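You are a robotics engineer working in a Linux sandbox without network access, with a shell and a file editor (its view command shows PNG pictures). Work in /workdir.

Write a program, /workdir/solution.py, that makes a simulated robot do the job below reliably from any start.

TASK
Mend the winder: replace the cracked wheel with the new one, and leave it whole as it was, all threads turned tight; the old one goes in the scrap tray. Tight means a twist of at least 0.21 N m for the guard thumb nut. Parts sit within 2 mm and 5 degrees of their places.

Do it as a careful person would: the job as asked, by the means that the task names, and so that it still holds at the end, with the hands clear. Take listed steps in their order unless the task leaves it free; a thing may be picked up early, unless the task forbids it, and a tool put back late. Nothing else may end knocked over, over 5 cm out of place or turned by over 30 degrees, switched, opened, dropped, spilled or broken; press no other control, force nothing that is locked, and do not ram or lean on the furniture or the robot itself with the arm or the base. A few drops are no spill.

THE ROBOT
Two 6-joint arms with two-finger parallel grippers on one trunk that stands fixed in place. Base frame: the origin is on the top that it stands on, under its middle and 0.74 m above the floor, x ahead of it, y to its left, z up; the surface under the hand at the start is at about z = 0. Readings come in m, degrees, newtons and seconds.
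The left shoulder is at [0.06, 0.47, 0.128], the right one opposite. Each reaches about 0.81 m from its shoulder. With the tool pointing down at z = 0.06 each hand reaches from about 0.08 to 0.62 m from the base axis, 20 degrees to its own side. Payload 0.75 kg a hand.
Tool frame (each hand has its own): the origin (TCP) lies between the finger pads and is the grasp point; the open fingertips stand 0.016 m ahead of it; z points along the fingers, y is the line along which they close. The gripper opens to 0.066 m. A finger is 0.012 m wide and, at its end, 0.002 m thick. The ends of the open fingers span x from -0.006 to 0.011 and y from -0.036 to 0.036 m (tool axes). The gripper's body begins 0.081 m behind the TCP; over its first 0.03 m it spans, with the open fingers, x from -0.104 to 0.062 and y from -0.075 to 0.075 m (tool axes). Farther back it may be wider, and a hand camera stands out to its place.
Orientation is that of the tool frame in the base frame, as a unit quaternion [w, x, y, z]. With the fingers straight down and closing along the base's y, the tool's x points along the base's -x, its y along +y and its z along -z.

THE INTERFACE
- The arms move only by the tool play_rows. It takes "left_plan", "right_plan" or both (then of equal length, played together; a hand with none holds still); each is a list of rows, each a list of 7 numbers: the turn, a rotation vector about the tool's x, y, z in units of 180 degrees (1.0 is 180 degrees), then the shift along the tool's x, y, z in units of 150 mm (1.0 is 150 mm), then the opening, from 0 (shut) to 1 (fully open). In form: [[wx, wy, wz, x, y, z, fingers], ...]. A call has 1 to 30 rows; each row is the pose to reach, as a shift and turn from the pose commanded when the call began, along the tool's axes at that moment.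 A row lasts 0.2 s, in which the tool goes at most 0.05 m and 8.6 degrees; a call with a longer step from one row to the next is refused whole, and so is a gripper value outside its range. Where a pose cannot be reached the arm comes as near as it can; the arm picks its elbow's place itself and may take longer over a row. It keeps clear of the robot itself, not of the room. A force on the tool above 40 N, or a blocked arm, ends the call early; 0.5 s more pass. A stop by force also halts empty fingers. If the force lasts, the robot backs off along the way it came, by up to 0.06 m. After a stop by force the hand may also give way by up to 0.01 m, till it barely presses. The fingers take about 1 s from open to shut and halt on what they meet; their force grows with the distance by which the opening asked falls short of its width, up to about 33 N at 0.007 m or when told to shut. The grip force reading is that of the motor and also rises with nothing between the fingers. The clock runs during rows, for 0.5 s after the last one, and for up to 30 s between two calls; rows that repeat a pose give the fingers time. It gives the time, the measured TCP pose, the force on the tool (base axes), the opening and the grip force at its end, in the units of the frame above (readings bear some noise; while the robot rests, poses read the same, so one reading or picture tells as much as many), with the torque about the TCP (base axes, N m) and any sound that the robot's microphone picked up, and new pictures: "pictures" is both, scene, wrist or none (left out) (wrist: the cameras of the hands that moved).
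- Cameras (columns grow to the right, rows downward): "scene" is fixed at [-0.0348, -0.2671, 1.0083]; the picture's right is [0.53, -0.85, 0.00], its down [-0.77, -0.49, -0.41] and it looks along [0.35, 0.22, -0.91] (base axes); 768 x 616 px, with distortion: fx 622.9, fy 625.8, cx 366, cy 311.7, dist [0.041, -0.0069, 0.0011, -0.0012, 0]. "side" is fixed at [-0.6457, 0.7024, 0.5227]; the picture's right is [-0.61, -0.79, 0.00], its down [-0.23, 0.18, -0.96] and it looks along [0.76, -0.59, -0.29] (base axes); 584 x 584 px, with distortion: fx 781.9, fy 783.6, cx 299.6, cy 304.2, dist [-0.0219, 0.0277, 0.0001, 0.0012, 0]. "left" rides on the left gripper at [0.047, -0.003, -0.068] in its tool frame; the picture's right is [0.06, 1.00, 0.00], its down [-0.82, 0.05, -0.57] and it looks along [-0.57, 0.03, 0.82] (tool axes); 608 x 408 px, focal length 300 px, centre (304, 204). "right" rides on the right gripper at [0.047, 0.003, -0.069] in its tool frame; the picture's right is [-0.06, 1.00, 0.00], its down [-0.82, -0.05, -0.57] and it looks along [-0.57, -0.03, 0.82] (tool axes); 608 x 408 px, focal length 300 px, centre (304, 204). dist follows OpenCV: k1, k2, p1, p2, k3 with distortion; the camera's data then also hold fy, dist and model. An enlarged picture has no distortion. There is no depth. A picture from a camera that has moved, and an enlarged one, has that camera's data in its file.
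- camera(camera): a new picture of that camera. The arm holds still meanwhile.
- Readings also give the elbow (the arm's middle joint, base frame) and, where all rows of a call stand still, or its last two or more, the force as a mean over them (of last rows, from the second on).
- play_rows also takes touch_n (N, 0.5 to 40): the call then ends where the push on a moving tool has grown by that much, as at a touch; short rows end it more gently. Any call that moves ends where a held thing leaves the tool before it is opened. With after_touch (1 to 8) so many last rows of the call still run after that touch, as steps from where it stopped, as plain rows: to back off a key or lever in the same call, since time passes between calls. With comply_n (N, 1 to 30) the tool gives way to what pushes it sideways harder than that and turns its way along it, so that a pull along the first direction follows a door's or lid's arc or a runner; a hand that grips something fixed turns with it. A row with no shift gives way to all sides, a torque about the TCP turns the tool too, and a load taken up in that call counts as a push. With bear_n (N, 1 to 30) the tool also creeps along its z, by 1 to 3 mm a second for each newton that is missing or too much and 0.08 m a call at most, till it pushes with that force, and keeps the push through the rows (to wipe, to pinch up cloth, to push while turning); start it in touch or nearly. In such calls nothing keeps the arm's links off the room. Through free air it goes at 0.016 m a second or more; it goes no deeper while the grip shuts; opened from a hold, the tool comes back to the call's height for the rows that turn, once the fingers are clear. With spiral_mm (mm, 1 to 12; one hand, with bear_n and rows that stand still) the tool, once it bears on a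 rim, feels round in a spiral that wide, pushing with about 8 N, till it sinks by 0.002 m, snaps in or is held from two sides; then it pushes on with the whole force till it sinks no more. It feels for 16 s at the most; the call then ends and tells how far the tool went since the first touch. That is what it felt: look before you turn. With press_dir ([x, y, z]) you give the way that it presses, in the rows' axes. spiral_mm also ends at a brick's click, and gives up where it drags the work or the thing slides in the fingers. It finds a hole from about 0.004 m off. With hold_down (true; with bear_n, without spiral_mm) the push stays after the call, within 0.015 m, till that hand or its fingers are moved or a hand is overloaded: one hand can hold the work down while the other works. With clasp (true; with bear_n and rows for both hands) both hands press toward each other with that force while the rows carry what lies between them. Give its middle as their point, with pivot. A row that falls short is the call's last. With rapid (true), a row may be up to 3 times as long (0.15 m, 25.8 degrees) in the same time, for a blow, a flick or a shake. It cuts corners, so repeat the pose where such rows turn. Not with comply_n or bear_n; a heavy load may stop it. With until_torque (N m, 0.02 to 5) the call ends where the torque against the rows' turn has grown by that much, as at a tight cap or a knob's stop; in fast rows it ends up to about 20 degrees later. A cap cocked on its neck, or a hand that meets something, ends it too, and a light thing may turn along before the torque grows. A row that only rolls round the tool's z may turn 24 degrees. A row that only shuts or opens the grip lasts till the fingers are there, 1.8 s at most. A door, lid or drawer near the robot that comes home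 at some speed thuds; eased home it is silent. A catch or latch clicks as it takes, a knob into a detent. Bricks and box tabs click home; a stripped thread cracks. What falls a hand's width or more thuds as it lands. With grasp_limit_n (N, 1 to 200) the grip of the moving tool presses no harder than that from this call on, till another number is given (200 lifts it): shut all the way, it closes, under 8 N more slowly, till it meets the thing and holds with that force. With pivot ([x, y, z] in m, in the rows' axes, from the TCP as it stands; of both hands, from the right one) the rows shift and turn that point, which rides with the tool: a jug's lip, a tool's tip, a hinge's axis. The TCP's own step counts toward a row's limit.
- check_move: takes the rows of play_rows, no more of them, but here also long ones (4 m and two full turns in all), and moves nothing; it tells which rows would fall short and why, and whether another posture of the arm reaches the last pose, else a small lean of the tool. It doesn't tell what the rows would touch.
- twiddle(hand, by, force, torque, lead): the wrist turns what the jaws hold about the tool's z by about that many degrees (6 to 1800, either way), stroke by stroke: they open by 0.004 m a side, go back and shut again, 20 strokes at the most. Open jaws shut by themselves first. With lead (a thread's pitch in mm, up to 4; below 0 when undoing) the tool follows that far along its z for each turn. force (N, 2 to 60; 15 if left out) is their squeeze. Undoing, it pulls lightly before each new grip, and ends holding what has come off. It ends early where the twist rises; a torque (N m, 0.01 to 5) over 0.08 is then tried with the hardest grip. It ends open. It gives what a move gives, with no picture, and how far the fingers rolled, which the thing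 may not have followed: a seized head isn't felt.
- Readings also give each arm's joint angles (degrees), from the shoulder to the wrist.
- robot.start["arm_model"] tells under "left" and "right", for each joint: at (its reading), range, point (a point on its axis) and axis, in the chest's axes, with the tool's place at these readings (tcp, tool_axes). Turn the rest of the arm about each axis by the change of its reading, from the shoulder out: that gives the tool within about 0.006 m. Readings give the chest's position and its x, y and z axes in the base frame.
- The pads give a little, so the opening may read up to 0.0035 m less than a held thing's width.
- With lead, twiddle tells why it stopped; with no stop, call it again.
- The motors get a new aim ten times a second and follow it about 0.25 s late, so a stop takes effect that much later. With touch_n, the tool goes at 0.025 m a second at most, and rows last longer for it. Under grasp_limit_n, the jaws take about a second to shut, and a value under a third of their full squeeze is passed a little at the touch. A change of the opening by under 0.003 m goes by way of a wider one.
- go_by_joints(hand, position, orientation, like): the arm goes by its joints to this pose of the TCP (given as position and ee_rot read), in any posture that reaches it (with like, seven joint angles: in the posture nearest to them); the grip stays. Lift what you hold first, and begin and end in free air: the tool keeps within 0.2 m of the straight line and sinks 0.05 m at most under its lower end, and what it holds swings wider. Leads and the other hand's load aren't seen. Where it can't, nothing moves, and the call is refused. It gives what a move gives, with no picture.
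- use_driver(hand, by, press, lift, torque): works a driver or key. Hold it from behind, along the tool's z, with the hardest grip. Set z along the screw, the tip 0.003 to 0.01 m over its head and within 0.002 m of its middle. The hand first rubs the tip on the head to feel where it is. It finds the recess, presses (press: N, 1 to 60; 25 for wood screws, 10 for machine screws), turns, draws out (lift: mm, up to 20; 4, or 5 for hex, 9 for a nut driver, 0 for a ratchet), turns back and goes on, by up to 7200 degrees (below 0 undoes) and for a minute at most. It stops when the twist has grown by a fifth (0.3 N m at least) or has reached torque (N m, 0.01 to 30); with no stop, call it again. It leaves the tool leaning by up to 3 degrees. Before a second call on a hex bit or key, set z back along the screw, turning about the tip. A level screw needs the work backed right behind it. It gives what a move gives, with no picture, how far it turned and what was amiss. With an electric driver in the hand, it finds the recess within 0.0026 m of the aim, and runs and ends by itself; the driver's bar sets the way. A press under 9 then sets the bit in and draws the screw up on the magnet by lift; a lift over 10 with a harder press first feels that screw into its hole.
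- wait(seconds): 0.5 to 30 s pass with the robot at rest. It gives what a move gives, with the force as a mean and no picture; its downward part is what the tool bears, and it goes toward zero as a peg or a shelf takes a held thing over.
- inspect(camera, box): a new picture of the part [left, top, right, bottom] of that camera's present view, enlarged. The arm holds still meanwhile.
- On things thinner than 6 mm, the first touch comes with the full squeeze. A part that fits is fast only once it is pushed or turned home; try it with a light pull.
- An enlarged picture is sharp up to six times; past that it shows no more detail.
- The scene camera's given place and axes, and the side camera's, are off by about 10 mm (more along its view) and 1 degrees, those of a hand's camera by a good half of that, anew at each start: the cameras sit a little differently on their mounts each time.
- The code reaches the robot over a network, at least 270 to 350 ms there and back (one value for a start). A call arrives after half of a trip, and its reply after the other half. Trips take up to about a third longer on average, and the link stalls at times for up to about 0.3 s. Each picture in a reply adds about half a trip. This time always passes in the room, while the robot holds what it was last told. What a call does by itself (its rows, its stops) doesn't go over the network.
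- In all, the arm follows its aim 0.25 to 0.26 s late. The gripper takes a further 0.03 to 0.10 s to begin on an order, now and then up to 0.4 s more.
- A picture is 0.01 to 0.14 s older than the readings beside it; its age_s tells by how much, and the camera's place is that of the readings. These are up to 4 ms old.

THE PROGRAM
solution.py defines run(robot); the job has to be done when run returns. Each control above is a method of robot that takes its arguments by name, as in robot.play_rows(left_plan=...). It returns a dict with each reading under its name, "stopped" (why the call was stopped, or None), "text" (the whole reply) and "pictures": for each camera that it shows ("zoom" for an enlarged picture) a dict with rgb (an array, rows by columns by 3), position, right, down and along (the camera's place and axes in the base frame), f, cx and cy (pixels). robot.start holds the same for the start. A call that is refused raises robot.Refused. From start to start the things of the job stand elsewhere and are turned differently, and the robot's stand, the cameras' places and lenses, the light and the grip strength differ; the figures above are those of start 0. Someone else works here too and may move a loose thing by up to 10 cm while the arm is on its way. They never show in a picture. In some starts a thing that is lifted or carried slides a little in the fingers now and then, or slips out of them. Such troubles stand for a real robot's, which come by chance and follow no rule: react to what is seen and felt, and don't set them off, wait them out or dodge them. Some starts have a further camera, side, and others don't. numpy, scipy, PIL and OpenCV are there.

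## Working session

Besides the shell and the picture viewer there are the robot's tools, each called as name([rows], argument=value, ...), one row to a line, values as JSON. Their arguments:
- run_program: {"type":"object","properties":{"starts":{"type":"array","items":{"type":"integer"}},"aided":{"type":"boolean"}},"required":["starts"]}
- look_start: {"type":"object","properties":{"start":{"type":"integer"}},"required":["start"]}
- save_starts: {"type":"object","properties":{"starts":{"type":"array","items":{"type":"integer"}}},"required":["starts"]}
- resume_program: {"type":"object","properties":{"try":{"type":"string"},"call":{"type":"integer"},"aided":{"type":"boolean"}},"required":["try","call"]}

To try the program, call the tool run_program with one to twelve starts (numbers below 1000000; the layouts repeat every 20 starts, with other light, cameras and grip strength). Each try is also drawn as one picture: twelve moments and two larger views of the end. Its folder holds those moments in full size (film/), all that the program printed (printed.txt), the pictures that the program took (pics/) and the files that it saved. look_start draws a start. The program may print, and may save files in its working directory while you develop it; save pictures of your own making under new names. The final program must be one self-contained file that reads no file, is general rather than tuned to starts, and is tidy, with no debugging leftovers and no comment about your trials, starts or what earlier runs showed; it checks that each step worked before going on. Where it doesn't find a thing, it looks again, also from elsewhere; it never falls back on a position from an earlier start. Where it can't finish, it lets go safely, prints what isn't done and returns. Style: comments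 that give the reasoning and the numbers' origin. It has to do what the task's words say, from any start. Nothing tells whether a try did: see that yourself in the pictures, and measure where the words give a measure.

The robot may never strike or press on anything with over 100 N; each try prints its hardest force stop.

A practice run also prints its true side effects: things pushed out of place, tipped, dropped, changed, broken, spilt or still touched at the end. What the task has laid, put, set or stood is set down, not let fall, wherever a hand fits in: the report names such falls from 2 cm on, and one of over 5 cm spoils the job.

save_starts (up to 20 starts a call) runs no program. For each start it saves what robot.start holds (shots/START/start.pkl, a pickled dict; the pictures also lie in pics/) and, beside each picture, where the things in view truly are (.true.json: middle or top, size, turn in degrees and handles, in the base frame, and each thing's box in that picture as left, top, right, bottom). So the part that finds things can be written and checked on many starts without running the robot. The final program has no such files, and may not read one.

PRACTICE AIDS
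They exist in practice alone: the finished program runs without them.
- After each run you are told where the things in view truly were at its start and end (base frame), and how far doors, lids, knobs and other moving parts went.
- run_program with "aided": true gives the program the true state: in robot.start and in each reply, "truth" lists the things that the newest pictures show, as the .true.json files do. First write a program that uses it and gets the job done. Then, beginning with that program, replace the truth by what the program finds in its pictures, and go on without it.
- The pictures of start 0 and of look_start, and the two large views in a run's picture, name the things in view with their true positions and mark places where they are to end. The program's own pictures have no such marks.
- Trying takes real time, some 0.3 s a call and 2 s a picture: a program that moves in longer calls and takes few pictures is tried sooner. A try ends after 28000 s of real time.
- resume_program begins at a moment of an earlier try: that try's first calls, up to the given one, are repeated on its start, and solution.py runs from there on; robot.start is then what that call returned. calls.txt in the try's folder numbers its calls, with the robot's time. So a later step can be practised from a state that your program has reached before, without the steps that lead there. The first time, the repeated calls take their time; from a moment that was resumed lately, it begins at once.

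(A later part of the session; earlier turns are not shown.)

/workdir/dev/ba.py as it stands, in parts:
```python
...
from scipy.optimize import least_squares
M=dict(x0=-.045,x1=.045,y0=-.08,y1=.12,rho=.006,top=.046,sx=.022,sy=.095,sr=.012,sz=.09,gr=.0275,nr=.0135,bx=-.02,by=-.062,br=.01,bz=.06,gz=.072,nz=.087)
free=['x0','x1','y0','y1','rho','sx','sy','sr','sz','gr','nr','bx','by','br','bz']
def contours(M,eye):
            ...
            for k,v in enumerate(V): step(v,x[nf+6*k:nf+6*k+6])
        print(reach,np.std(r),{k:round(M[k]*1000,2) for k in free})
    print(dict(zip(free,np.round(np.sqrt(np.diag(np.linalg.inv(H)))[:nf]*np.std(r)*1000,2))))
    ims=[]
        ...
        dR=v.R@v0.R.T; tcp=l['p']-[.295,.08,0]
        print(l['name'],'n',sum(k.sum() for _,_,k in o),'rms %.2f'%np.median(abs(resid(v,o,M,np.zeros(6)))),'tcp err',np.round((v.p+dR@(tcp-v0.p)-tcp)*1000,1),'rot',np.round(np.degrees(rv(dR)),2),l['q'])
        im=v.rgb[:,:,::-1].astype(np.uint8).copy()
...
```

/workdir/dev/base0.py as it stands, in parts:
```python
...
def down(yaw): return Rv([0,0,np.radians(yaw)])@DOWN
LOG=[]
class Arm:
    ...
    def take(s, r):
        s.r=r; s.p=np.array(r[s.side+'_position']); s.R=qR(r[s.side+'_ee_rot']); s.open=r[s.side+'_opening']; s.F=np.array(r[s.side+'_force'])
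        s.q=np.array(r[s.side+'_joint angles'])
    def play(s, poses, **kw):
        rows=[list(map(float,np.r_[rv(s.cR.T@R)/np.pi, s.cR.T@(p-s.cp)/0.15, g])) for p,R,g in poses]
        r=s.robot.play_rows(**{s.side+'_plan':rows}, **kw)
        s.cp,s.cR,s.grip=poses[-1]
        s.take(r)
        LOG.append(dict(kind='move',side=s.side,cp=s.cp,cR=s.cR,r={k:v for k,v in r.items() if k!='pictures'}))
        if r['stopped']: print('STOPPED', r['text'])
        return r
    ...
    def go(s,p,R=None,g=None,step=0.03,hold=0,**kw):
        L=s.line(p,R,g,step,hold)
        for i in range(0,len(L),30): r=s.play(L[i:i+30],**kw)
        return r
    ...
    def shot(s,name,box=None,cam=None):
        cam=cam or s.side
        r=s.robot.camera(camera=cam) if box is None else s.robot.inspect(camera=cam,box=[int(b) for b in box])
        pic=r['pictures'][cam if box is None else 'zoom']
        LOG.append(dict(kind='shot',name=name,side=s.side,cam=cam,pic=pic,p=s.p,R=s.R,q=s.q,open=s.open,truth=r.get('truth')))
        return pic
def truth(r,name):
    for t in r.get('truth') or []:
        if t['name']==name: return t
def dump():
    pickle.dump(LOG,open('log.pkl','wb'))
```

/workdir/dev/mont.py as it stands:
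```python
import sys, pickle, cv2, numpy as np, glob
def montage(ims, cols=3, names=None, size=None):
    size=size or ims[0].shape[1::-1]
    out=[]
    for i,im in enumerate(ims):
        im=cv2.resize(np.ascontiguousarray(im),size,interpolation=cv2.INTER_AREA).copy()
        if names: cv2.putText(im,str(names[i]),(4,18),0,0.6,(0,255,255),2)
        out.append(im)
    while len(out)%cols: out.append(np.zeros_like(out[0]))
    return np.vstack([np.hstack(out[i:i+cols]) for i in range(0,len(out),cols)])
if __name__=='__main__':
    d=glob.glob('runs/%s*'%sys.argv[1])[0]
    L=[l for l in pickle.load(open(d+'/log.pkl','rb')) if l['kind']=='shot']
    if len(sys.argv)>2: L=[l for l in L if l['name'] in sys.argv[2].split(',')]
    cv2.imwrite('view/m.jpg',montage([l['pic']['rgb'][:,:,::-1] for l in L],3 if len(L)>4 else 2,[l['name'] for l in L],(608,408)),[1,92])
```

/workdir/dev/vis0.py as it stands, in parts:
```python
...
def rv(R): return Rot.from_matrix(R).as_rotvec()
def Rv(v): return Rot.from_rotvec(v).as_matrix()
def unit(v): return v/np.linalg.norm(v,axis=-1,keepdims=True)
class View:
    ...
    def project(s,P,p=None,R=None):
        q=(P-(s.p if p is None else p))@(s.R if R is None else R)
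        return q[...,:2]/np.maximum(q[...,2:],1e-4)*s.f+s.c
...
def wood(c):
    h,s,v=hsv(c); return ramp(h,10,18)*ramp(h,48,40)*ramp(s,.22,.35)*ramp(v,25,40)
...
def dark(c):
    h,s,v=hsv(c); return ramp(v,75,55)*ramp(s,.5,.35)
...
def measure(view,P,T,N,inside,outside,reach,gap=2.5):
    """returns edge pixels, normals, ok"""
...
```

View /workdir/view/m.jpg

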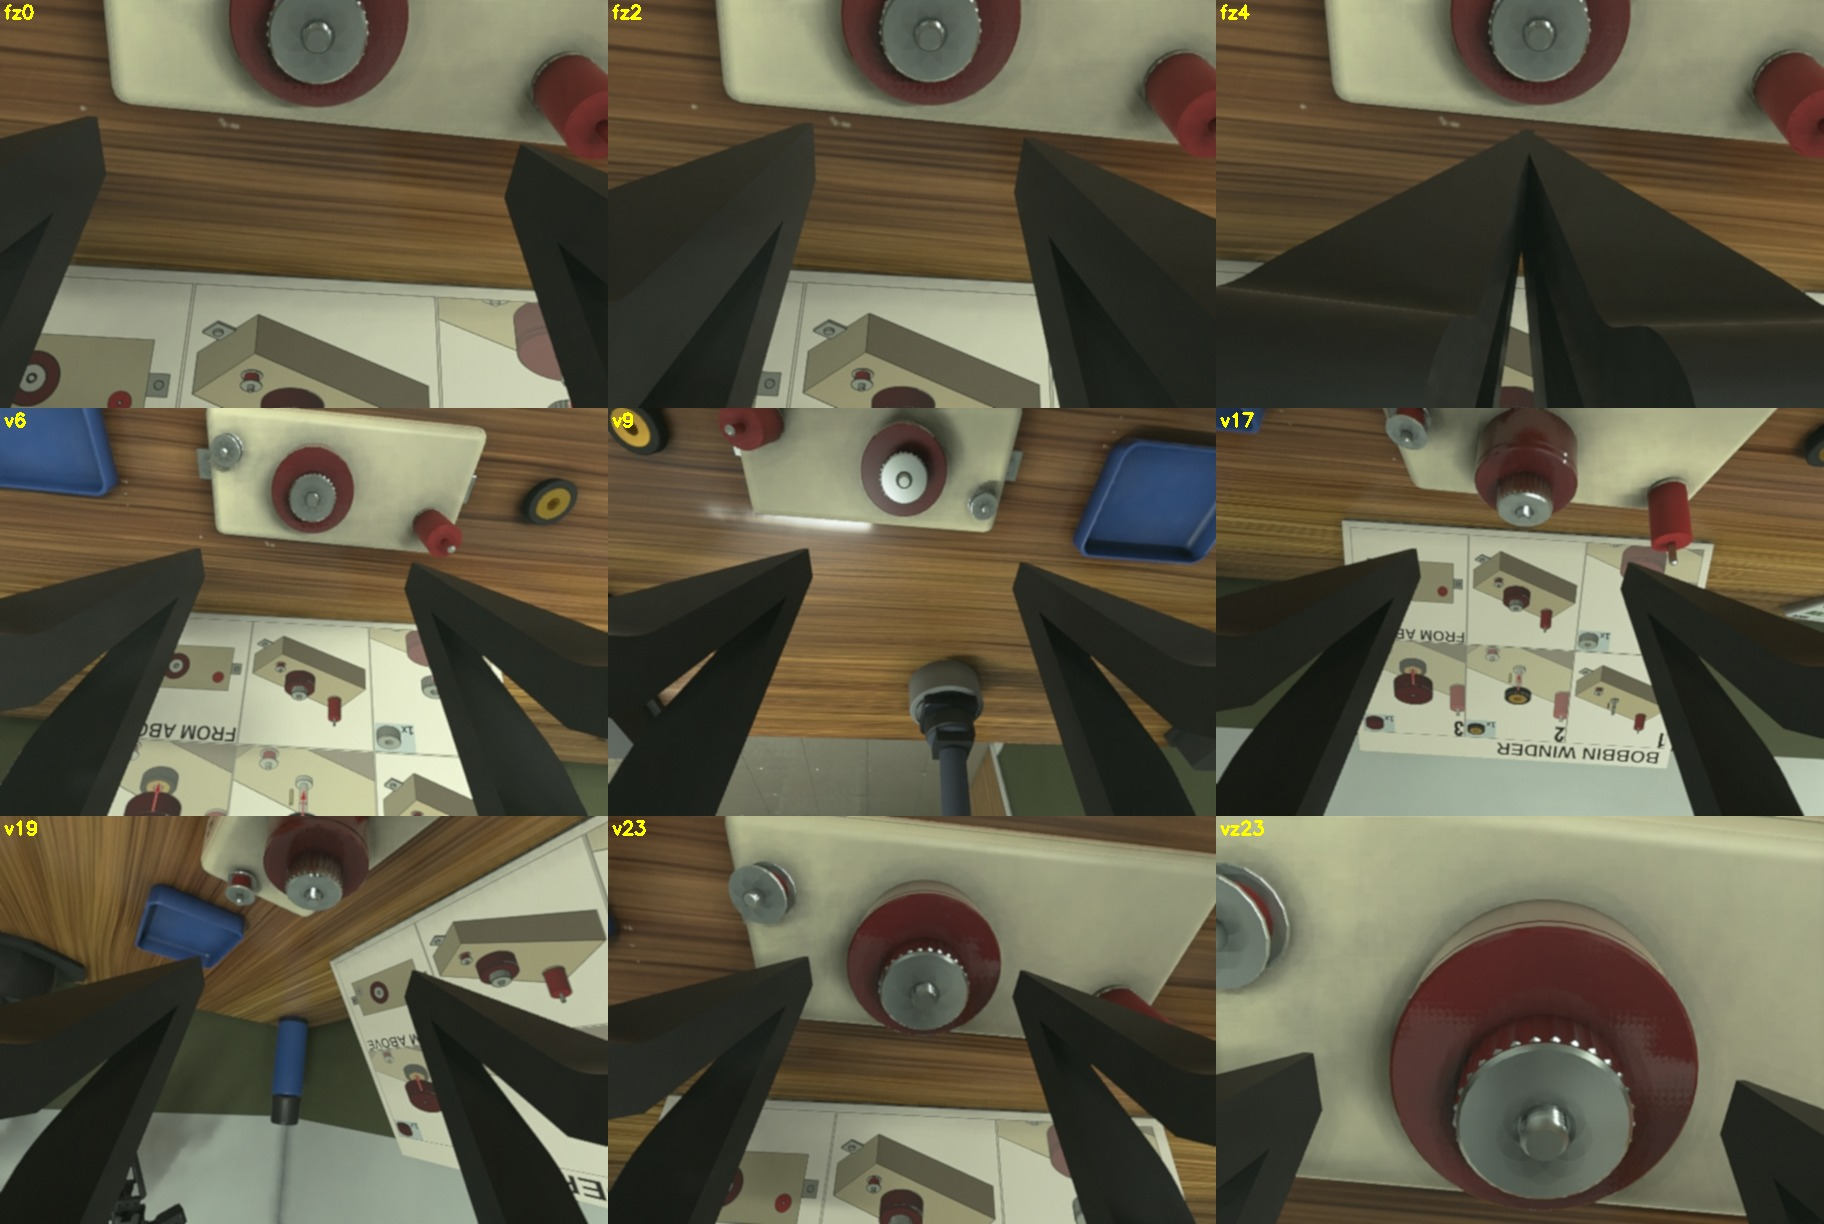

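```bash
cd /workdir; time python3 dev/ba.py
```

```text
6 0.2951739228285804 {'x0': np.float64(-49.91), 'x1': np.float64(50.18), 'y0': np.float64(-83.87), 'y1': np.float64(126.06), 'rho': np.float64(9.81), 'sx': np.float64(20.87), 'sy': np.float64(99.37), 'sr': np.float64(12.19), 'sz': np.float64(87.04), 'gr': np.float64(30.12), 'nr': np.float64(16.05), 'bx': np.float64(-20.81), 'by': np.float64(-65.03), 'br': np.float64(10.35), 'bz': np.float64(62.02)}
4 0.2125301378274013 {'x0': np.float64(-49.45), 'x1': np.float64(49.7), 'y0': np.float64(-83.04), 'y1': np.float64(125.15), 'rho': np.float64(8.85), 'sx': np.float64(20.74), 'sy': np.float64(99.0), 'sr': np.float64(12.19), 'sz': np.float64(87.13), 'gr': np.float64(29.97), 'nr': np.float64(16.0), 'bx': np.float64(-20.7), 'by': np.float64(-64.49), 'br': np.float64(10.22), 'bz': np.float64(62.41)}
3 0.17802984523011894 {'x0': np.float64(-49.41), 'x1': np.float64(49.63), 'y0': np.float64(-82.95), 'y1': np.float64(125.01), 'rho': np.float64(8.72), 'sx': np.float64(20.72), 'sy': np.float64(98.93), 'sr': np.float64(12.19), 'sz': np.float64(87.12), 'gr': np.float64(29.95), 'nr': np.float64(16.0), 'bx': np.float64(-20.71), 'by': np.float64(-64.43), 'br': np.float64(10.2), 'bz': np.float64(62.48)}
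2 0.1384649249510714 {'x0': np.float64(-49.32), 'x1': np.float64(49.51), 'y0': np.float64(-82.78), 'y1': np.float64(124.72), 'rho': np.float64(8.58), 'sx': np.float64(20.67), 'sy': np.float64(98.72), 'sr': np.float64(12.16), 'sz': np.float64(87.09), 'gr': np.float64(29.89), 'nr': np.float64(15.97), 'bx': np.float64(-20.67), 'by': np.float64(-64.29), 'br': np.float64(10.17), 'bz': np.float64(62.53)}
{'x0': np.float64(0.06), 'x1': np.float64(0.07), 'y0': np.float64(0.11), 'y1': np.float64(0.16), 'rho': np.float64(0.09), 'sx': np.float64(0.03), 'sy': np.float64(0.12), 'sr': np.float64(0.02), 'sz': np.float64(0.04), 'gr': np.float64(0.04), 'nr': np.float64(0.02), 'bx': np.float64(0.03), 'by': np.float64(0.08), 'br': np.float64(0.02), 'bz': np.float64(0.04)}
a0 n 252 rms 0.11 tcp err [-6.5 -3.3  9.8] rot [-2.22  0.21  1.69] [58.7 19.   0.  73.5  0.  88.  58.5]
y0 n 238 rms 0.16 tcp err [-6.1 -3.6  8.6] rot [-2.15  0.29  1.87] [58.8 20.   0.  79.1  0.  80.5 58.8]
y45 n 241 rms 0.12 tcp err [-5.  -5.3  8.5] rot [-1.63  0.14  1.88] [ 58.8  20.    0.   79.1  -0.1  80.5 103.8]
y-45 n 252 rms 0.10 tcp err [-6.3 -1.9  8.4] rot [-2.35  0.53  1.96] [58.9 20.2  0.  79.2 -0.1 80.7 14.1]
y-90 n 227 rms 0.15 tcp err [-4.2 -0.5  9. ] rot [-2.1   1.2   1.83] [ 58.9  20.2   0.   79.2  -0.1  80.5 -30.8]
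f0 n 269 rms 0.11 tcp err [-6.9 -3.2 10.6] rot [-2.26  0.14  1.58] [58.7 18.8  0.  69.9  0.1 91.5 58.6]
v6 n 267 rms 0.11 tcp err [-6.9 -2.8 11.5] rot [-2.27  0.13  1.44] [58.8 19.2  0.  65.6  0.  95.4 58.6]
v7 n 231 rms 0.10 tcp err [-6.7 -1.6 11.7] rot [-2.27  0.52  1.48] [58.8 19.6  0.  65.1  0.  95.3 -0.9]
v8 n 215 rms 0.09 tcp err [-2.9 -0.9 11.8] rot [-1.86  1.53  1.37] [ 58.8  19.7   0.   64.9   0.   95.7 -60.6]
v9 n 183 rms 0.13 tcp err [-1.4 -2.1 11.3] rot [-1.47  1.39  1.3 ] [  58.8   19.7    0.    64.8    0.    95.6 -120.9]
v10 n 184 rms 0.15 tcp err [-1.2 -2.3  8.9] rot [-1.39  1.43  1.62] [  58.8   19.6    0.    76.     0.    84.4 -120.9]
v11 n 216 rms 0.08 tcp err [-2.9 -0.6  9.4] rot [-1.99  1.51  1.67] [ 58.9  19.7   0.   76.1  -0.2  84.1 -61.3]
v12 n 238 rms 0.08 tcp err [-6.1 -1.2  9.4] rot [-2.33  0.64  1.82] [58.9 19.7  0.  76.2 -0.2 84.1 -1.3]
v13 n 249 rms 0.13 tcp err [-6.4 -3.4  9.3] rot [-2.19  0.24  1.78] [58.9 19.7  0.  76.2 -0.1 84.  58.9]
v14 n 255 rms 0.09 tcp err [-4.3 -5.4  9.5] rot [-1.56  0.27  1.74] [ 58.9  19.7   0.   76.2  -0.2  84.1 118.7]
v15 n 243 rms 0.17 tcp err [-2.9 -4.7 10.7] rot [-1.5   0.65  1.57] [ 58.9  19.8   0.   70.1  -0.2  91.  148.7]
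v16 n 186 rms 0.14 tcp err [-10.   -3.2   7.5] rot [-2.24  0.59  1.38] [ 70.8  12.    0.   86.1 -19.6  76.6  74.5]
v17 n 163 rms 0.13 tcp err [-12.3  -1.5   3. ] rot [-1.92  1.15  1.18] [ 82.8  10.4   0.   98.1 -42.   72.1  96.3]
v18 n 146 rms 0.09 tcp err [-6.4  1.2 10.4] rot [-2.47  1.2   1.79] [ 58.7   1.2   0.  100.3   0.3  59.2  -1.3]
v19 n 93 rms 0.08 tcp err [-6.3  4.9  9.8] rot [-2.62  1.23  1.78] [ 58.5 -12.6   0.  124.7   1.6  28.6  -2.8]
v20 n 212 rms 0.12 tcp err [-6.1 -1.7  8.7] rot [-2.17  0.13  2.01] [54.7 11.3  0.  91.6 -0.1 78.  54.6]
v21 n 169 rms 0.13 tcp err [-6.2 -5.7  8.3] rot [-1.95  0.34  1.65] [62.3 31.5  0.  59.2 -0.1 89.5 62.1]
v22 n 187 rms 0.14 tcp err [-4.6 -3.5  8.5] rot [-2.14 -0.13  1.78] [55.1 25.9  0.  70.2 -0.1 85.2 55.2]
v23 n 208 rms 0.16 tcp err [-5.9 -3.9  7.2] rot [-1.93  0.17  2.14] [58.9 22.7  0.  82.6 -0.1 75.8 58.8]
real	0m21.574s
user	0m22.015s
sys	0m0.835s
```

```bash
cd /workdir; python3 - <<'E'
import re
s=open('dev/ba.py').read()
s=s.replace("M=dict(x0=-.045,x1=.045,y0=-.08,y1=.12,rho=.006,top=.046,sx=.022,sy=.095,sr=.012,sz=.09,gr=.0275,nr=.0135,bx=-.02,by=-.062,br=.01,bz=.06,gz=.072,nz=.087)","M=dict(x0=-.0475,x1=.0475,y0=-.08,y1=.12,rho=.008,top=.046,sx=.02,sy=.095,sr=.012,sz=.087,gr=.029,nr=.0154,bx=-.02,by=-.062,br=.01,bz=.062,gz=.072,nz=.087)")
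s=s.replace("free=['x0','x1','y0','y1','rho','sx','sy','sr','sz','gr','nr','bx','by','br','bz']","free=['x0','x1','y0','top','nz','rho','sx','sy','sr','sz','gr','nr','bx','by','br','bz']")
s=s.replace("round(M[k]*1000,2)","round(float(M[k])*1000,2)").replace("*np.std(r)*1000,2))))","*np.std(r)*1000,2).tolist())))")
s=s.replace("        print(l['name'],'n'","        if 0: print(l['name'],'n'")
open('dev/ba.py','w').write(s)
E
python3 dev/ba.py; cat > dev/he.py <<'E'
from vis0 import *
from scipy.optimize import least_squares
L,V=pickle.load(open('dev/ba.pkl','rb'))
keep=[i for i,l in enumerate(L) if l['name'] not in('v16','v17','v18','v19','v20','v21','v22')]
# mount in tool frame from reported data
l=L[0]; v0=View(l['pic']); print('nominal mount',l['R'].T@(v0.p-l['p']), '\n',l['R'].T@v0.R)
def res(x,idx=keep):
    out=[]
    for i in idx:
        l,v=L[i],V[i]; v0=View(l['pic']); m=l['R'].T@(v0.p-l['p'])+x[:3]; MR=Rv(x[3:6])@l['R'].T@v0.R
        Rt=v.R@MR.T; pt=v.p-Rt@m
        out.append(np.r_[(pt-(l['p']-[.295,.08,0])-x[6:9])*1000, np.degrees(rv(Rt@l['R'].T)-x[9:12])*3])
    return np.array(out)
x=least_squares(lambda x:np.r_[res(x).ravel(),x[2]*1000,x[5]*100],np.zeros(12)).x
print('mount dp',x[:3]*1000,'dR',np.degrees(x[3:6]),'E',x[6:9]*1000,np.degrees(x[9:]))
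for l,r in zip(L,res(x,range(len(L)))): print(l['name'],np.round(r[:3],1),np.round(r[3:]/3,2),l['p'])
E
python3 dev/he.py
```

```text
6 0.2671011549221035 {'x0': -47.42, 'x1': 47.67, 'y0': -79.58, 'top': 47.65, 'nz': 86.4, 'rho': 9.43, 'sx': 19.84, 'sy': 94.82, 'sr': 11.69, 'sz': 86.55, 'gr': 28.71, 'nr': 15.32, 'bx': -19.78, 'by': -61.74, 'br': 9.85, 'bz': 62.75}
4 0.2117523083606087 {'x0': -47.45, 'x1': 47.68, 'y0': -79.64, 'top': 47.66, 'nz': 86.39, 'rho': 9.43, 'sx': 19.85, 'sy': 94.86, 'sr': 11.68, 'sz': 86.57, 'gr': 28.73, 'nr': 15.34, 'bx': -19.85, 'by': -61.78, 'br': 9.79, 'bz': 62.86}
3 0.17800519335371986 {'x0': -47.47, 'x1': 47.69, 'y0': -79.67, 'top': 47.69, 'nz': 86.41, 'rho': 9.46, 'sx': 19.86, 'sy': 94.88, 'sr': 11.69, 'sz': 86.55, 'gr': 28.74, 'nr': 15.35, 'bx': -19.87, 'by': -61.8, 'br': 9.77, 'bz': 62.89}
2 0.13802980907890494 {'x0': -47.49, 'x1': 47.71, 'y0': -79.71, 'top': 47.76, 'nz': 86.46, 'rho': 9.58, 'sx': 19.87, 'sy': 94.89, 'sr': 11.69, 'sz': 86.56, 'gr': 28.74, 'nr': 15.35, 'bx': -19.88, 'by': -61.81, 'br': 9.77, 'bz': 62.92}
{'x0': 0.02, 'x1': 0.02, 'y0': 0.03, 'top': 0.14, 'nz': 0.02, 'rho': 0.24, 'sx': 0.02, 'sy': 0.03, 'sr': 0.01, 'sz': 0.04, 'gr': 0.01, 'nr': 0.01, 'bx': 0.01, 'by': 0.03, 'br': 0.01, 'bz': 0.04}
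nominal mount [ 0.0471 -0.0034 -0.0688] 
 [[ 0.0601 -0.8166 -0.5741]
 [ 0.9982  0.0488  0.0351]
 [-0.0007 -0.5752  0.818 ]]
mount dp [ 1.0887 -0.0807 -0.0162] dR [ 0.3527 -0.5036  0.0024] E [-3.8408 -2.8711  2.4802] [-1.7722  0.7699  1.6878]
a0 [-0.1  0.2 -0.3] [-0.11 -0.04 -0.01] [0.2951 0.0839 0.1794]
y0 [ 0.2  0.  -0. ] [-0.04  0.05  0.17] [0.296  0.0796 0.1425]
y45 [ 0.2 -0.2 -0.1] [0.03 0.   0.18] [0.2964 0.0799 0.1419]
y-45 [-0.2 -0.2 -0.1] [ 0.02 -0.08  0.26] [0.2958 0.0805 0.1408]
y-90 [0.4 0.1 0.6] [0.16 0.06 0.14] [0.296  0.0801 0.1402]
f0 [-0.5  0.3 -0.3] [-0.15 -0.11 -0.12] [0.2948 0.0834 0.1996]
v6 [-0.5  0.7 -0.2] [-0.17 -0.12 -0.26] [0.2948 0.0824 0.2191]
v7 [-0.9 -0.5  0.1] [ 0.13 -0.26 -0.21] [0.2959 0.0805 0.2186]
v8 [ 0.3 -0.5  0.3] [ 0.22  0.16 -0.33] [0.2955 0.0809 0.219 ]
v9 [-0.1  0.1 -0.3] [-0.07  0.04 -0.38] [0.2958 0.0802 0.219 ]
v10 [ 0.2 -0.2 -0.3] [ 0.05  0.09 -0.06] [0.2957 0.0803 0.1612]
v11 [ 0.3 -0.2  0.1] [ 0.05  0.14 -0.01] [0.2966 0.0798 0.1607]
v12 [-0.3 -0.1  0.2] [ 0.05 -0.14  0.13] [0.2964 0.0805 0.1599]
v13 [-0.1  0.2  0. ] [-0.09 -0.01  0.08] [0.296  0.0802 0.1596]
v14 [ 0.2 -0.1  0.1] [-0.05  0.08  0.05] [0.296  0.0803 0.1595]
v15 [0.3 0.5 0.1] [-0.24  0.22 -0.11] [0.2955 0.0811 0.1913]
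v16 [-1.5  0.5 -1.6] [-0.14  0.32 -0.2 ] [0.2654 0.078  0.1794]
v17 [-2.2  2.1 -4.3] [ 0.13  0.78 -0.28] [0.238  0.0788 0.1639]
v18 [0.4 0.6 1.3] [-0.13  0.42  0.2 ] [0.2803 0.1052 0.1786]
v19 [1.3 3.  2.3] [-0.38  0.42  0.27] [0.2655 0.1303 0.1661]
v20 [ 0.2 -0.3 -0. ] [-0.07 -0.12  0.31] [0.2953 0.1386 0.1438]
v21 [ 0.1  0.2 -0.5] [ 0.16  0.12 -0.04] [0.296  0.0216 0.1491]
v22 [ 0.2  0.2 -0.1] [-0.02 -0.36  0.09] [0.3343 0.0776 0.1408]
v23 [ 0.4 -0.3  0.1] [ 0.2  -0.09  0.46] [0.2958 0.0796 0.1027]
```

View /workdir/view/m.jpg

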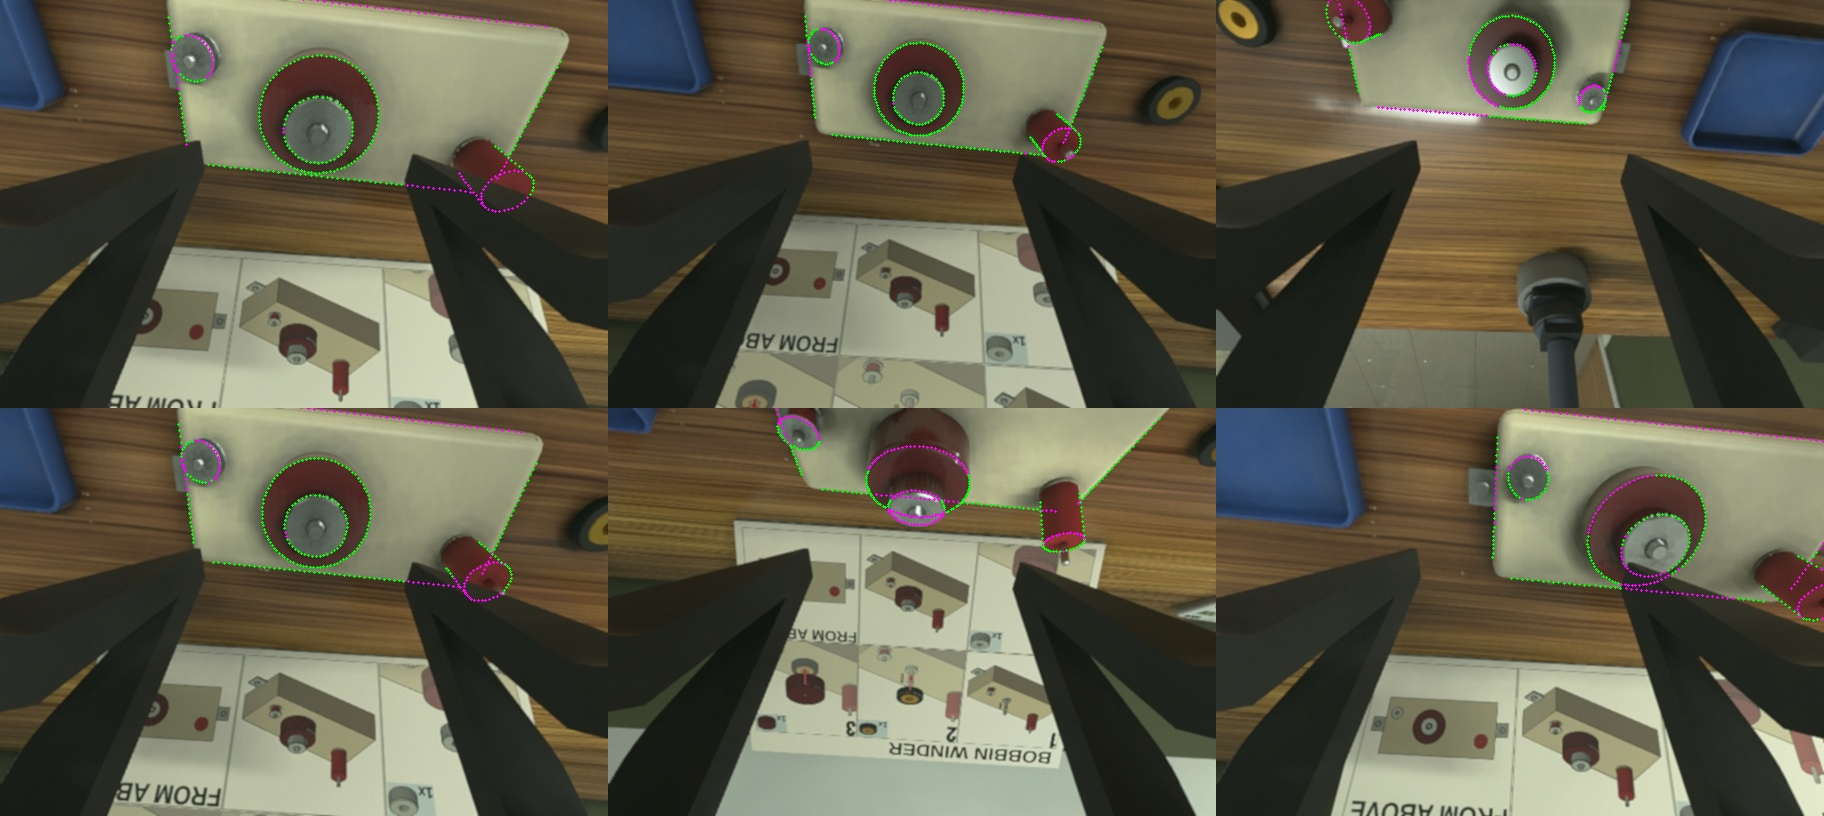

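```bash
cd /workdir; cat > dev/fing.py <<'E'
from vis0 import *
from mont import montage
from scipy.optimize import least_squares
L=[l for l in pickle.load(open(glob.glob('runs/005*/log.pkl')[0],'rb')) if l['kind']=='shot' and l['name'] in('fz0','fz1','fz2','fz3','fz5','f0','f1','f2','f3')]
# finger: front tip corner F, back tip corner B, direction of front edge, of back edge
x0=np.array([.006,.001,.016, -.006,0,.016, 0.25,0.25, -0.15,0.05])
def outline(x,opening):
    out=[]
    for sg in(-1,1):
        m=np.array([1,sg,1]); o=np.array([0,opening/2,0])
        F=(x[:3]+o)*m; B=(x[3:6]+o)*m; dF=np.array([x[6],x[7],-1])*m; dB=np.array([x[8],x[9],-1])*m
        for A,C,N,n in((F+dF*.001,F+dF*.022,[1,sg*1,0],25),(B+dB*.002,B+dB*.03,[0,-sg,0],25),(F*.85+B*.15,F*.15+B*.85,[0,-sg,.3],10)):
            out.append((np.linspace(A,C,n),np.tile(unit(C-A),(n,1)),np.tile(N,(n,1))))
    return [np.vstack(a) for a in zip(*out)]
V=[]
for l in L:
    v=View(l['pic']); v.p=l['R'].T@(v.p-l['p'])+[.00109,-.00008,0]; v.R=Rv(np.radians([.353,-.504,0]))@l['R'].T@v.R; V.append(v)
notdark=lambda c:np.maximum(1-dark(c),wood(c))
x=np.r_[x0,0,0]
def cam(v,x): return v.p+[0,x[10],0],Rv([0,0,x[11]])@v.R
for reach in(30,20,10,5,3):
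    O=[measure(v,*outline(x,l['open']),lambda c:dark(c)*(1-wood(c)),notdark,reach) for v,l in zip(V,L)]
    def res(x):
        return np.concatenate([((v.project(outline(x,l['open'])[0],*cam(v,x))-e)*n).sum(1)[ok] for v,l,(e,n,ok) in zip(V,L,O)]+[(x[:10]-x0)*[20,20,20,20,20,20,1,1,1,1],x[10:]*1e4])
    x=least_squares(res,x,loss='soft_l1',f_scale=reach/8,x_scale=[.001]*6+[.1]*4+[.001,.01]).x
    print(reach,np.median(abs(res(x))),x[:6]*1000,x[6:],len(res(x)))
ims=[]
for v,l,(e,n,ok) in zip(V,L,O):
    im=v.rgb[:,:,::-1].astype(np.uint8).copy()
    for u,k in zip(v.project(outline(x,l['open'])[0],*cam(v,x)),ok): cv2.circle(im,(int(round(u[0])),int(round(u[1]))),1,(0,255,0) if k else (255,0,255),-1)
    ims.append(im)
cv2.imwrite('view/m.jpg',montage([ims[0],ims[1],ims[5],ims[7]],2))
E
python3 dev/fing.py
```

```text
30 0.6389389865065611 [ 7.4438  0.6697 21.0369 -3.3223  0.3261 14.4827] [ 0.1759  0.4542 -0.3362  0.0967  0.0001 -0.0006] 1054
20 0.5724652505944854 [ 8.035   0.2652 19.0081 -1.999  -0.0257 18.4043] [ 0.1549  0.5589 -0.3644  0.1031 -0.     -0.0014] 1045
10 0.46450108268124995 [ 8.1179  0.2647 18.8652 -1.9108 -0.079  17.5872] [ 0.1557  0.5588 -0.371   0.1066 -0.0001 -0.0029] 1040
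5 0.4315952681161083 [ 8.0993  0.2842 18.9307 -1.9179 -0.0698 17.6066] [ 0.1591  0.5481 -0.3655  0.1047 -0.0002 -0.0036] 1037
3 0.3696553184200383 [ 7.9814  0.3402 19.2077 -1.8785 -0.0716 17.623 ] [ 0.1617  0.5402 -0.3661  0.1044 -0.0002 -0.0036] 988
```

View /workdir/view/m.jpg

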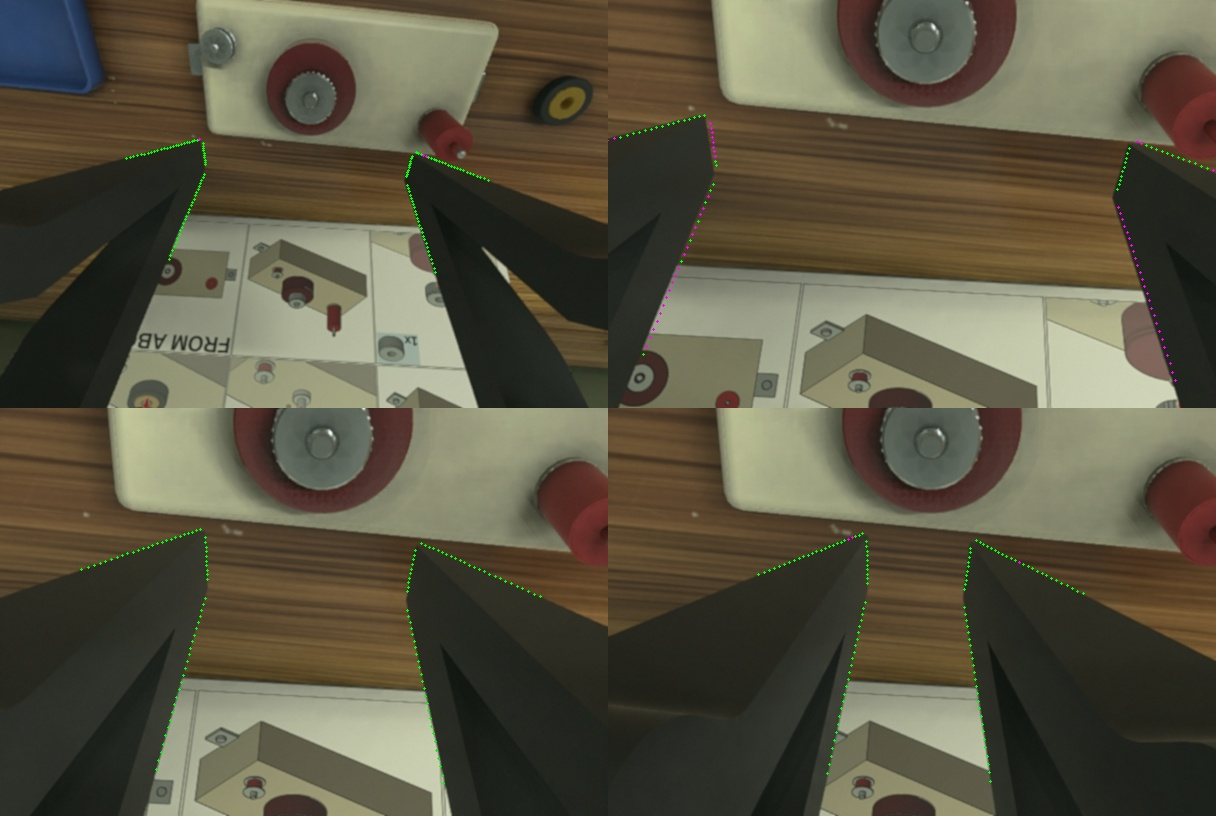

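```bash
cd /workdir; cat >> dev/fing.py <<'E'
print('per picture')
for v,l in zip(V,L):
    y=np.zeros(3)
    def pts(y):
        P,T,N=outline(x,l['open']); P=P.copy(); P[:60,1]-=y[0]; P[60:,1]+=y[1]; P[:,0]+=y[2]; return P,T,N
    for reach in (8,4,2):
        e,n,ok=measure(v,*pts(y),lambda c:dark(c)*(1-wood(c)),notdark,reach)
        f=lambda y:((v.project(pts(y)[0],*cam(v,x))-e)*n).sum(1)[ok]
        y=least_squares(f,y,loss='soft_l1',f_scale=.3,x_scale=.001).x
    print(l['name'],l['open'],y*1000,np.median(abs(f(y))),ok.sum())
E
python3 dev/fing.py | tail -10
```

```text
per picture
f0 0.0662 [ 0.4459 -0.3539 -0.0199] 0.13939149084144165 118
fz0 0.0662 [ 0.5148 -0.5356 -0.0455] 0.29112360297072537 98
f1 0.0499 [-0.0153  0.185  -0.0114] 0.11557553384957972 120
fz1 0.0499 [ 0.0345 -0.005   0.0391] 0.19065234265308154 118
f2 0.0328 [ 0.0615  0.1557 -0.0588] 0.11711693167870771 118
fz2 0.0328 [ 0.0072  0.0734 -0.013 ] 0.1881825896646629 119
f3 0.016 [-0.0395  0.0074  0.021 ] 0.22886516851784214 118
fz3 0.016 [-0.0815 -0.0619  0.0503] 0.32241260478529066 116
fz5 0.066 [-0.1827  0.0196 -0.0862] 0.23687807552693702 100
```

```bash
cd /workdir; cat dev/base0.py - > solution.py <<'E'
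def run(robot):
    a=Arm(robot,'left'); b=Arm(robot,'right')
    c=np.array(truth(robot.start,'guard thumb nut')['centre'])
    rng=np.random.default_rng(0)
    R=down(0)
    def show(tag,p): print('%-10s'%tag,'t %.1f'%a.r['time'],'err',np.round((a.p-p)*1000,1),np.round(np.degrees(rv(a.R@R.T)),1),'cmd',np.round((a.cp-p)*1000,1))
    for trial in range(4):
        far=c+[0,0,0.10]+rng.uniform(-1,1,3)*[.04,.04,.03]; p=c+[0,0,0.05]
        u=p-[.06,.47,0]; u[2]=0; u/=np.linalg.norm(u); w=np.cross([0,0,1],u)
        for method in 'ABCD':
            a.go(far,R); a.go(p,R); show(method+' first',p)
            if method=='A':
                for i in range(4): a.go(a.cp+p-a.p); show(' int',p)
                a.go(p); show(' back',p)
            if method=='B':
                rows=[]
                for k in range(12):
                    d=(-1)**k*(1-k/12)*(u*0.006+w*0.004); rows+=[(p+d,R,1.0)]*2
                a.play(rows+[(p,R,1.0)]); show(' degauss',p)
            if method=='C':
                for k in (1,2,3):
                    d=(p-a.p)*k; a.play([(p+d,R,1.0)]*3+[(p,R,1.0)]); show(' pulse',p)
            if method=='D':
                rows=[]
                for k in range(20):
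                    an=k*np.pi/2; d=(1-k/20)*(u*0.007*np.cos(an)+w*0.004*np.cos(an)+np.array([0,0,.008])*np.sin(an)); rows+=[(p+d,R,1.0)]
                a.play(rows+[(p,R,1.0)]); show(' circle',p)
            a.take(robot.wait(seconds=1)); show(' wait',p)
    a.go([0.25,0.03,0.16],down(0),hold=3)
    Rb=down(-90)@np.eye(3)
    b.go([0.25,-0.25,0.28],down(90))
    b.go([0.25,-0.2,0.26],down(90)@Rv([0,-np.radians(45),0]),hold=3)
    for yaw in (0,-45,-90,90):
        a.go(a.cp,down(yaw),hold=3); b.shot('g%d'%yaw); LOG[-1]['other']=(a.p,a.R)
    dump()
E
```

```text
(no output)
```

run_program(starts=[0], aided=true)

```text
start 0: the program ran to its end; ended at 179 s after 99 calls; force stops 0; side effects: none; picture: runs/006_start0/film.png
truly, at the start (base frame, m): new wheel middle [0.298, 0.292, 0.007], turned 17.0 degrees; wheel guard middle [0.295, 0.08, 0.059], turned -90.0 degrees; guard thumb nut middle [0.295, 0.08, 0.079], turned -90.0 degrees; scrap tray top [0.275, -0.16, 0.004], turned -90.0 degrees; leaflet middle [0.547, 0.097, 0.133], turned -87.0 degrees; flask cup middle [0.615, -0.46, 0.232], turned -90.0 degrees; vacuum flask middle [0.615, -0.46, 0.127], turned -90.0 degrees; scrap tray middle [0.275, -0.16, 0.013], turned -90.0 degrees
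truly, at the end (base frame, m): new wheel middle [0.298, 0.292, 0.007], turned 17.0 degrees; wheel guard middle [0.295, 0.08, 0.059], turned -90.0 degrees; guard thumb nut middle [0.295, 0.08, 0.079], turned -90.0 degrees; scrap tray top [0.275, -0.16, 0.004], turned -90.0 degrees; scrap tray middle [0.275, -0.16, 0.013], turned -90.0 degrees; leaflet middle [0.547, 0.097, 0.133], turned -87.0 degrees; flask cup middle [0.615, -0.46, 0.232], turned -90.0 degrees
0. 0.]
 int       t 82.6 err [ 0.5  0.8 -1.2] [-0.3 -0.2  0.1] cmd [-1.1 -0.5 -5.5]
 int       t 83.6 err [ 0.1  0.3 -2.7] [-0.2 -0.2  0.1] cmd [-1.6 -1.3 -4.3]
 int       t 84.7 err [-0.2  1.1 -2.1] [0.2 0.  0.1] cmd [-1.7 -1.6 -1.6]
 int       t 85.7 err [0.1 0.1 0.2] [0.1 0.  0.1] cmd [-1.5 -2.7  0.5]
 back      t 86.8 err [-0.1  0.1  0.2] [0.2 0.  0.1] cmd [0. 0. 0.]
 wait      t 88.6 err [0.  0.1 0.3] [0.2 0.  0.1] cmd [0. 0. 0.]
B first    t 91.0 err [1.5 0.2 4. ] [-0.3 -0.3 -0.1] cmd [0. 0. 0.]
 degauss   t 97.0 err [ 0.1  0.  -4. ] [0.5 0.2 0. ] cmd [0. 0. 0.]
 wait      t 98.9 err [ 0.1  0.1 -3.9] [0.5 0.2 0. ] cmd [0. 0. 0.]
C first    t 101.4 err [ 0.2 -1.5  4.9] [-0.3 -0.2 -0.1] cmd [0. 0. 0.]
 pulse     t 103.0 err [-1.   0.8  0. ] [ 0.2  0.  -0.1] cmd [0. 0. 0.]
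 pulse     t 104.6 err [-0.1 -1.1  0. ] [ 0.1  0.  -0.1] cmd [0. 0. 0.]
 pulse     t 106.2 err [-0.4  0.6 -2.7] [0.5 0.2 0. ] cmd [0. 0. 0.]
 wait      t 108.0 err [-0.3  0.5 -2.4] [0.5 0.2 0. ] cmd [0. 0. 0.]
D first    t 110.5 err [ 2.1 -1.6  5. ] [-0.3 -0.2 -0.1] cmd [0. 0. 0.]
 circle    t 115.5 err [ 0.2 -0.5 -3.5] [0.5 0.3 0.1] cmd [0. 0. 0.]
 wait      t 117.4 err [ 0.2 -0.5 -3.3] [0.5 0.2 0.1] cmd [0. 0. 0.]
A first    t 119.8 err [ 1.2 -1.1  0.3] [ 0.1  0.  -0.2] cmd [0. 0. 0.]
 int       t 120.9 err [ 0.8 -0.6 -1.4] [ 0.2  0.1 -0.1] cmd [-1.2  1.1 -0.3]
 int       t 121.9 err [ 0.6 -0.2 -1.9] [0.3 0.1 0. ] cmd [-2.   1.7  1.1]
 int       t 123.0 err [ 0.4  0.6 -2.5] [0.3 0.2 0. ] cmd [-2.6  1.9  3. ]
 int       t 124.0 err [-0.8  1.8 -2.7] [0.7 0.5 0.1] cmd [-3.   1.3  5.5]
 back      t 125.0 err [-0.3  0.6 -2.2] [0.5 0.2 0.1] cmd [0. 0. 0.]
 wait      t 126.9 err [-0.2  0.5 -2.1] [0.5 0.2 0.1] cmd [0. 0. 0.]
B first    t 129.4 err [ 1.6 -1.   1.1] [ 0.  -0.1 -0.2] cmd [0. 0. 0.]
 degauss   t 135.2 err [-0.3  0.2 -3.6] [0.5 0.2 0. ] cmd [0. 0. 0.]
 wait      t 137.1 err [-0.2  0.1 -3.3] [0.5 0.2 0. ] cmd [0. 0. 0.]
C first    t 139.6 err [-0.7 -0.6  0.1] [ 0.3  0.1 -0.2] cmd [0. 0. 0.]
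 pulse     t 141.2 err [-0.8 -0.4 -0.4] [ 0.3  0.1 -0.2] cmd [0. 0. 0.]
 pulse     t 142.9 err [ 0.   0.  -0.4] [ 0.3  0.1 -0.1] cmd [0. 0. 0.]
 pulse     t 144.5 err [ 0.   0.  -0.4] [ 0.3  0.1 -0.1] cmd [0. 0. 0.]
 wait      t 146.3 err [ 0.1  0.  -0.4] [ 0.3  0.1 -0.1] cmd [0. 0. 0.]
D first    t 148.9 err [ 1.6 -1.4  1.3] [-0.2 -0.2 -0.2] cmd [0. 0. 0.]
 circle    t 153.9 err [ 0.6 -0.6 -2.3] [0.3 0.1 0. ] cmd [0. 0. 0.]
 wait      t 155.8 err [ 0.5 -0.5 -2.4] [0.3 0.2 0. ] cmd [0. 0. 0.]
```

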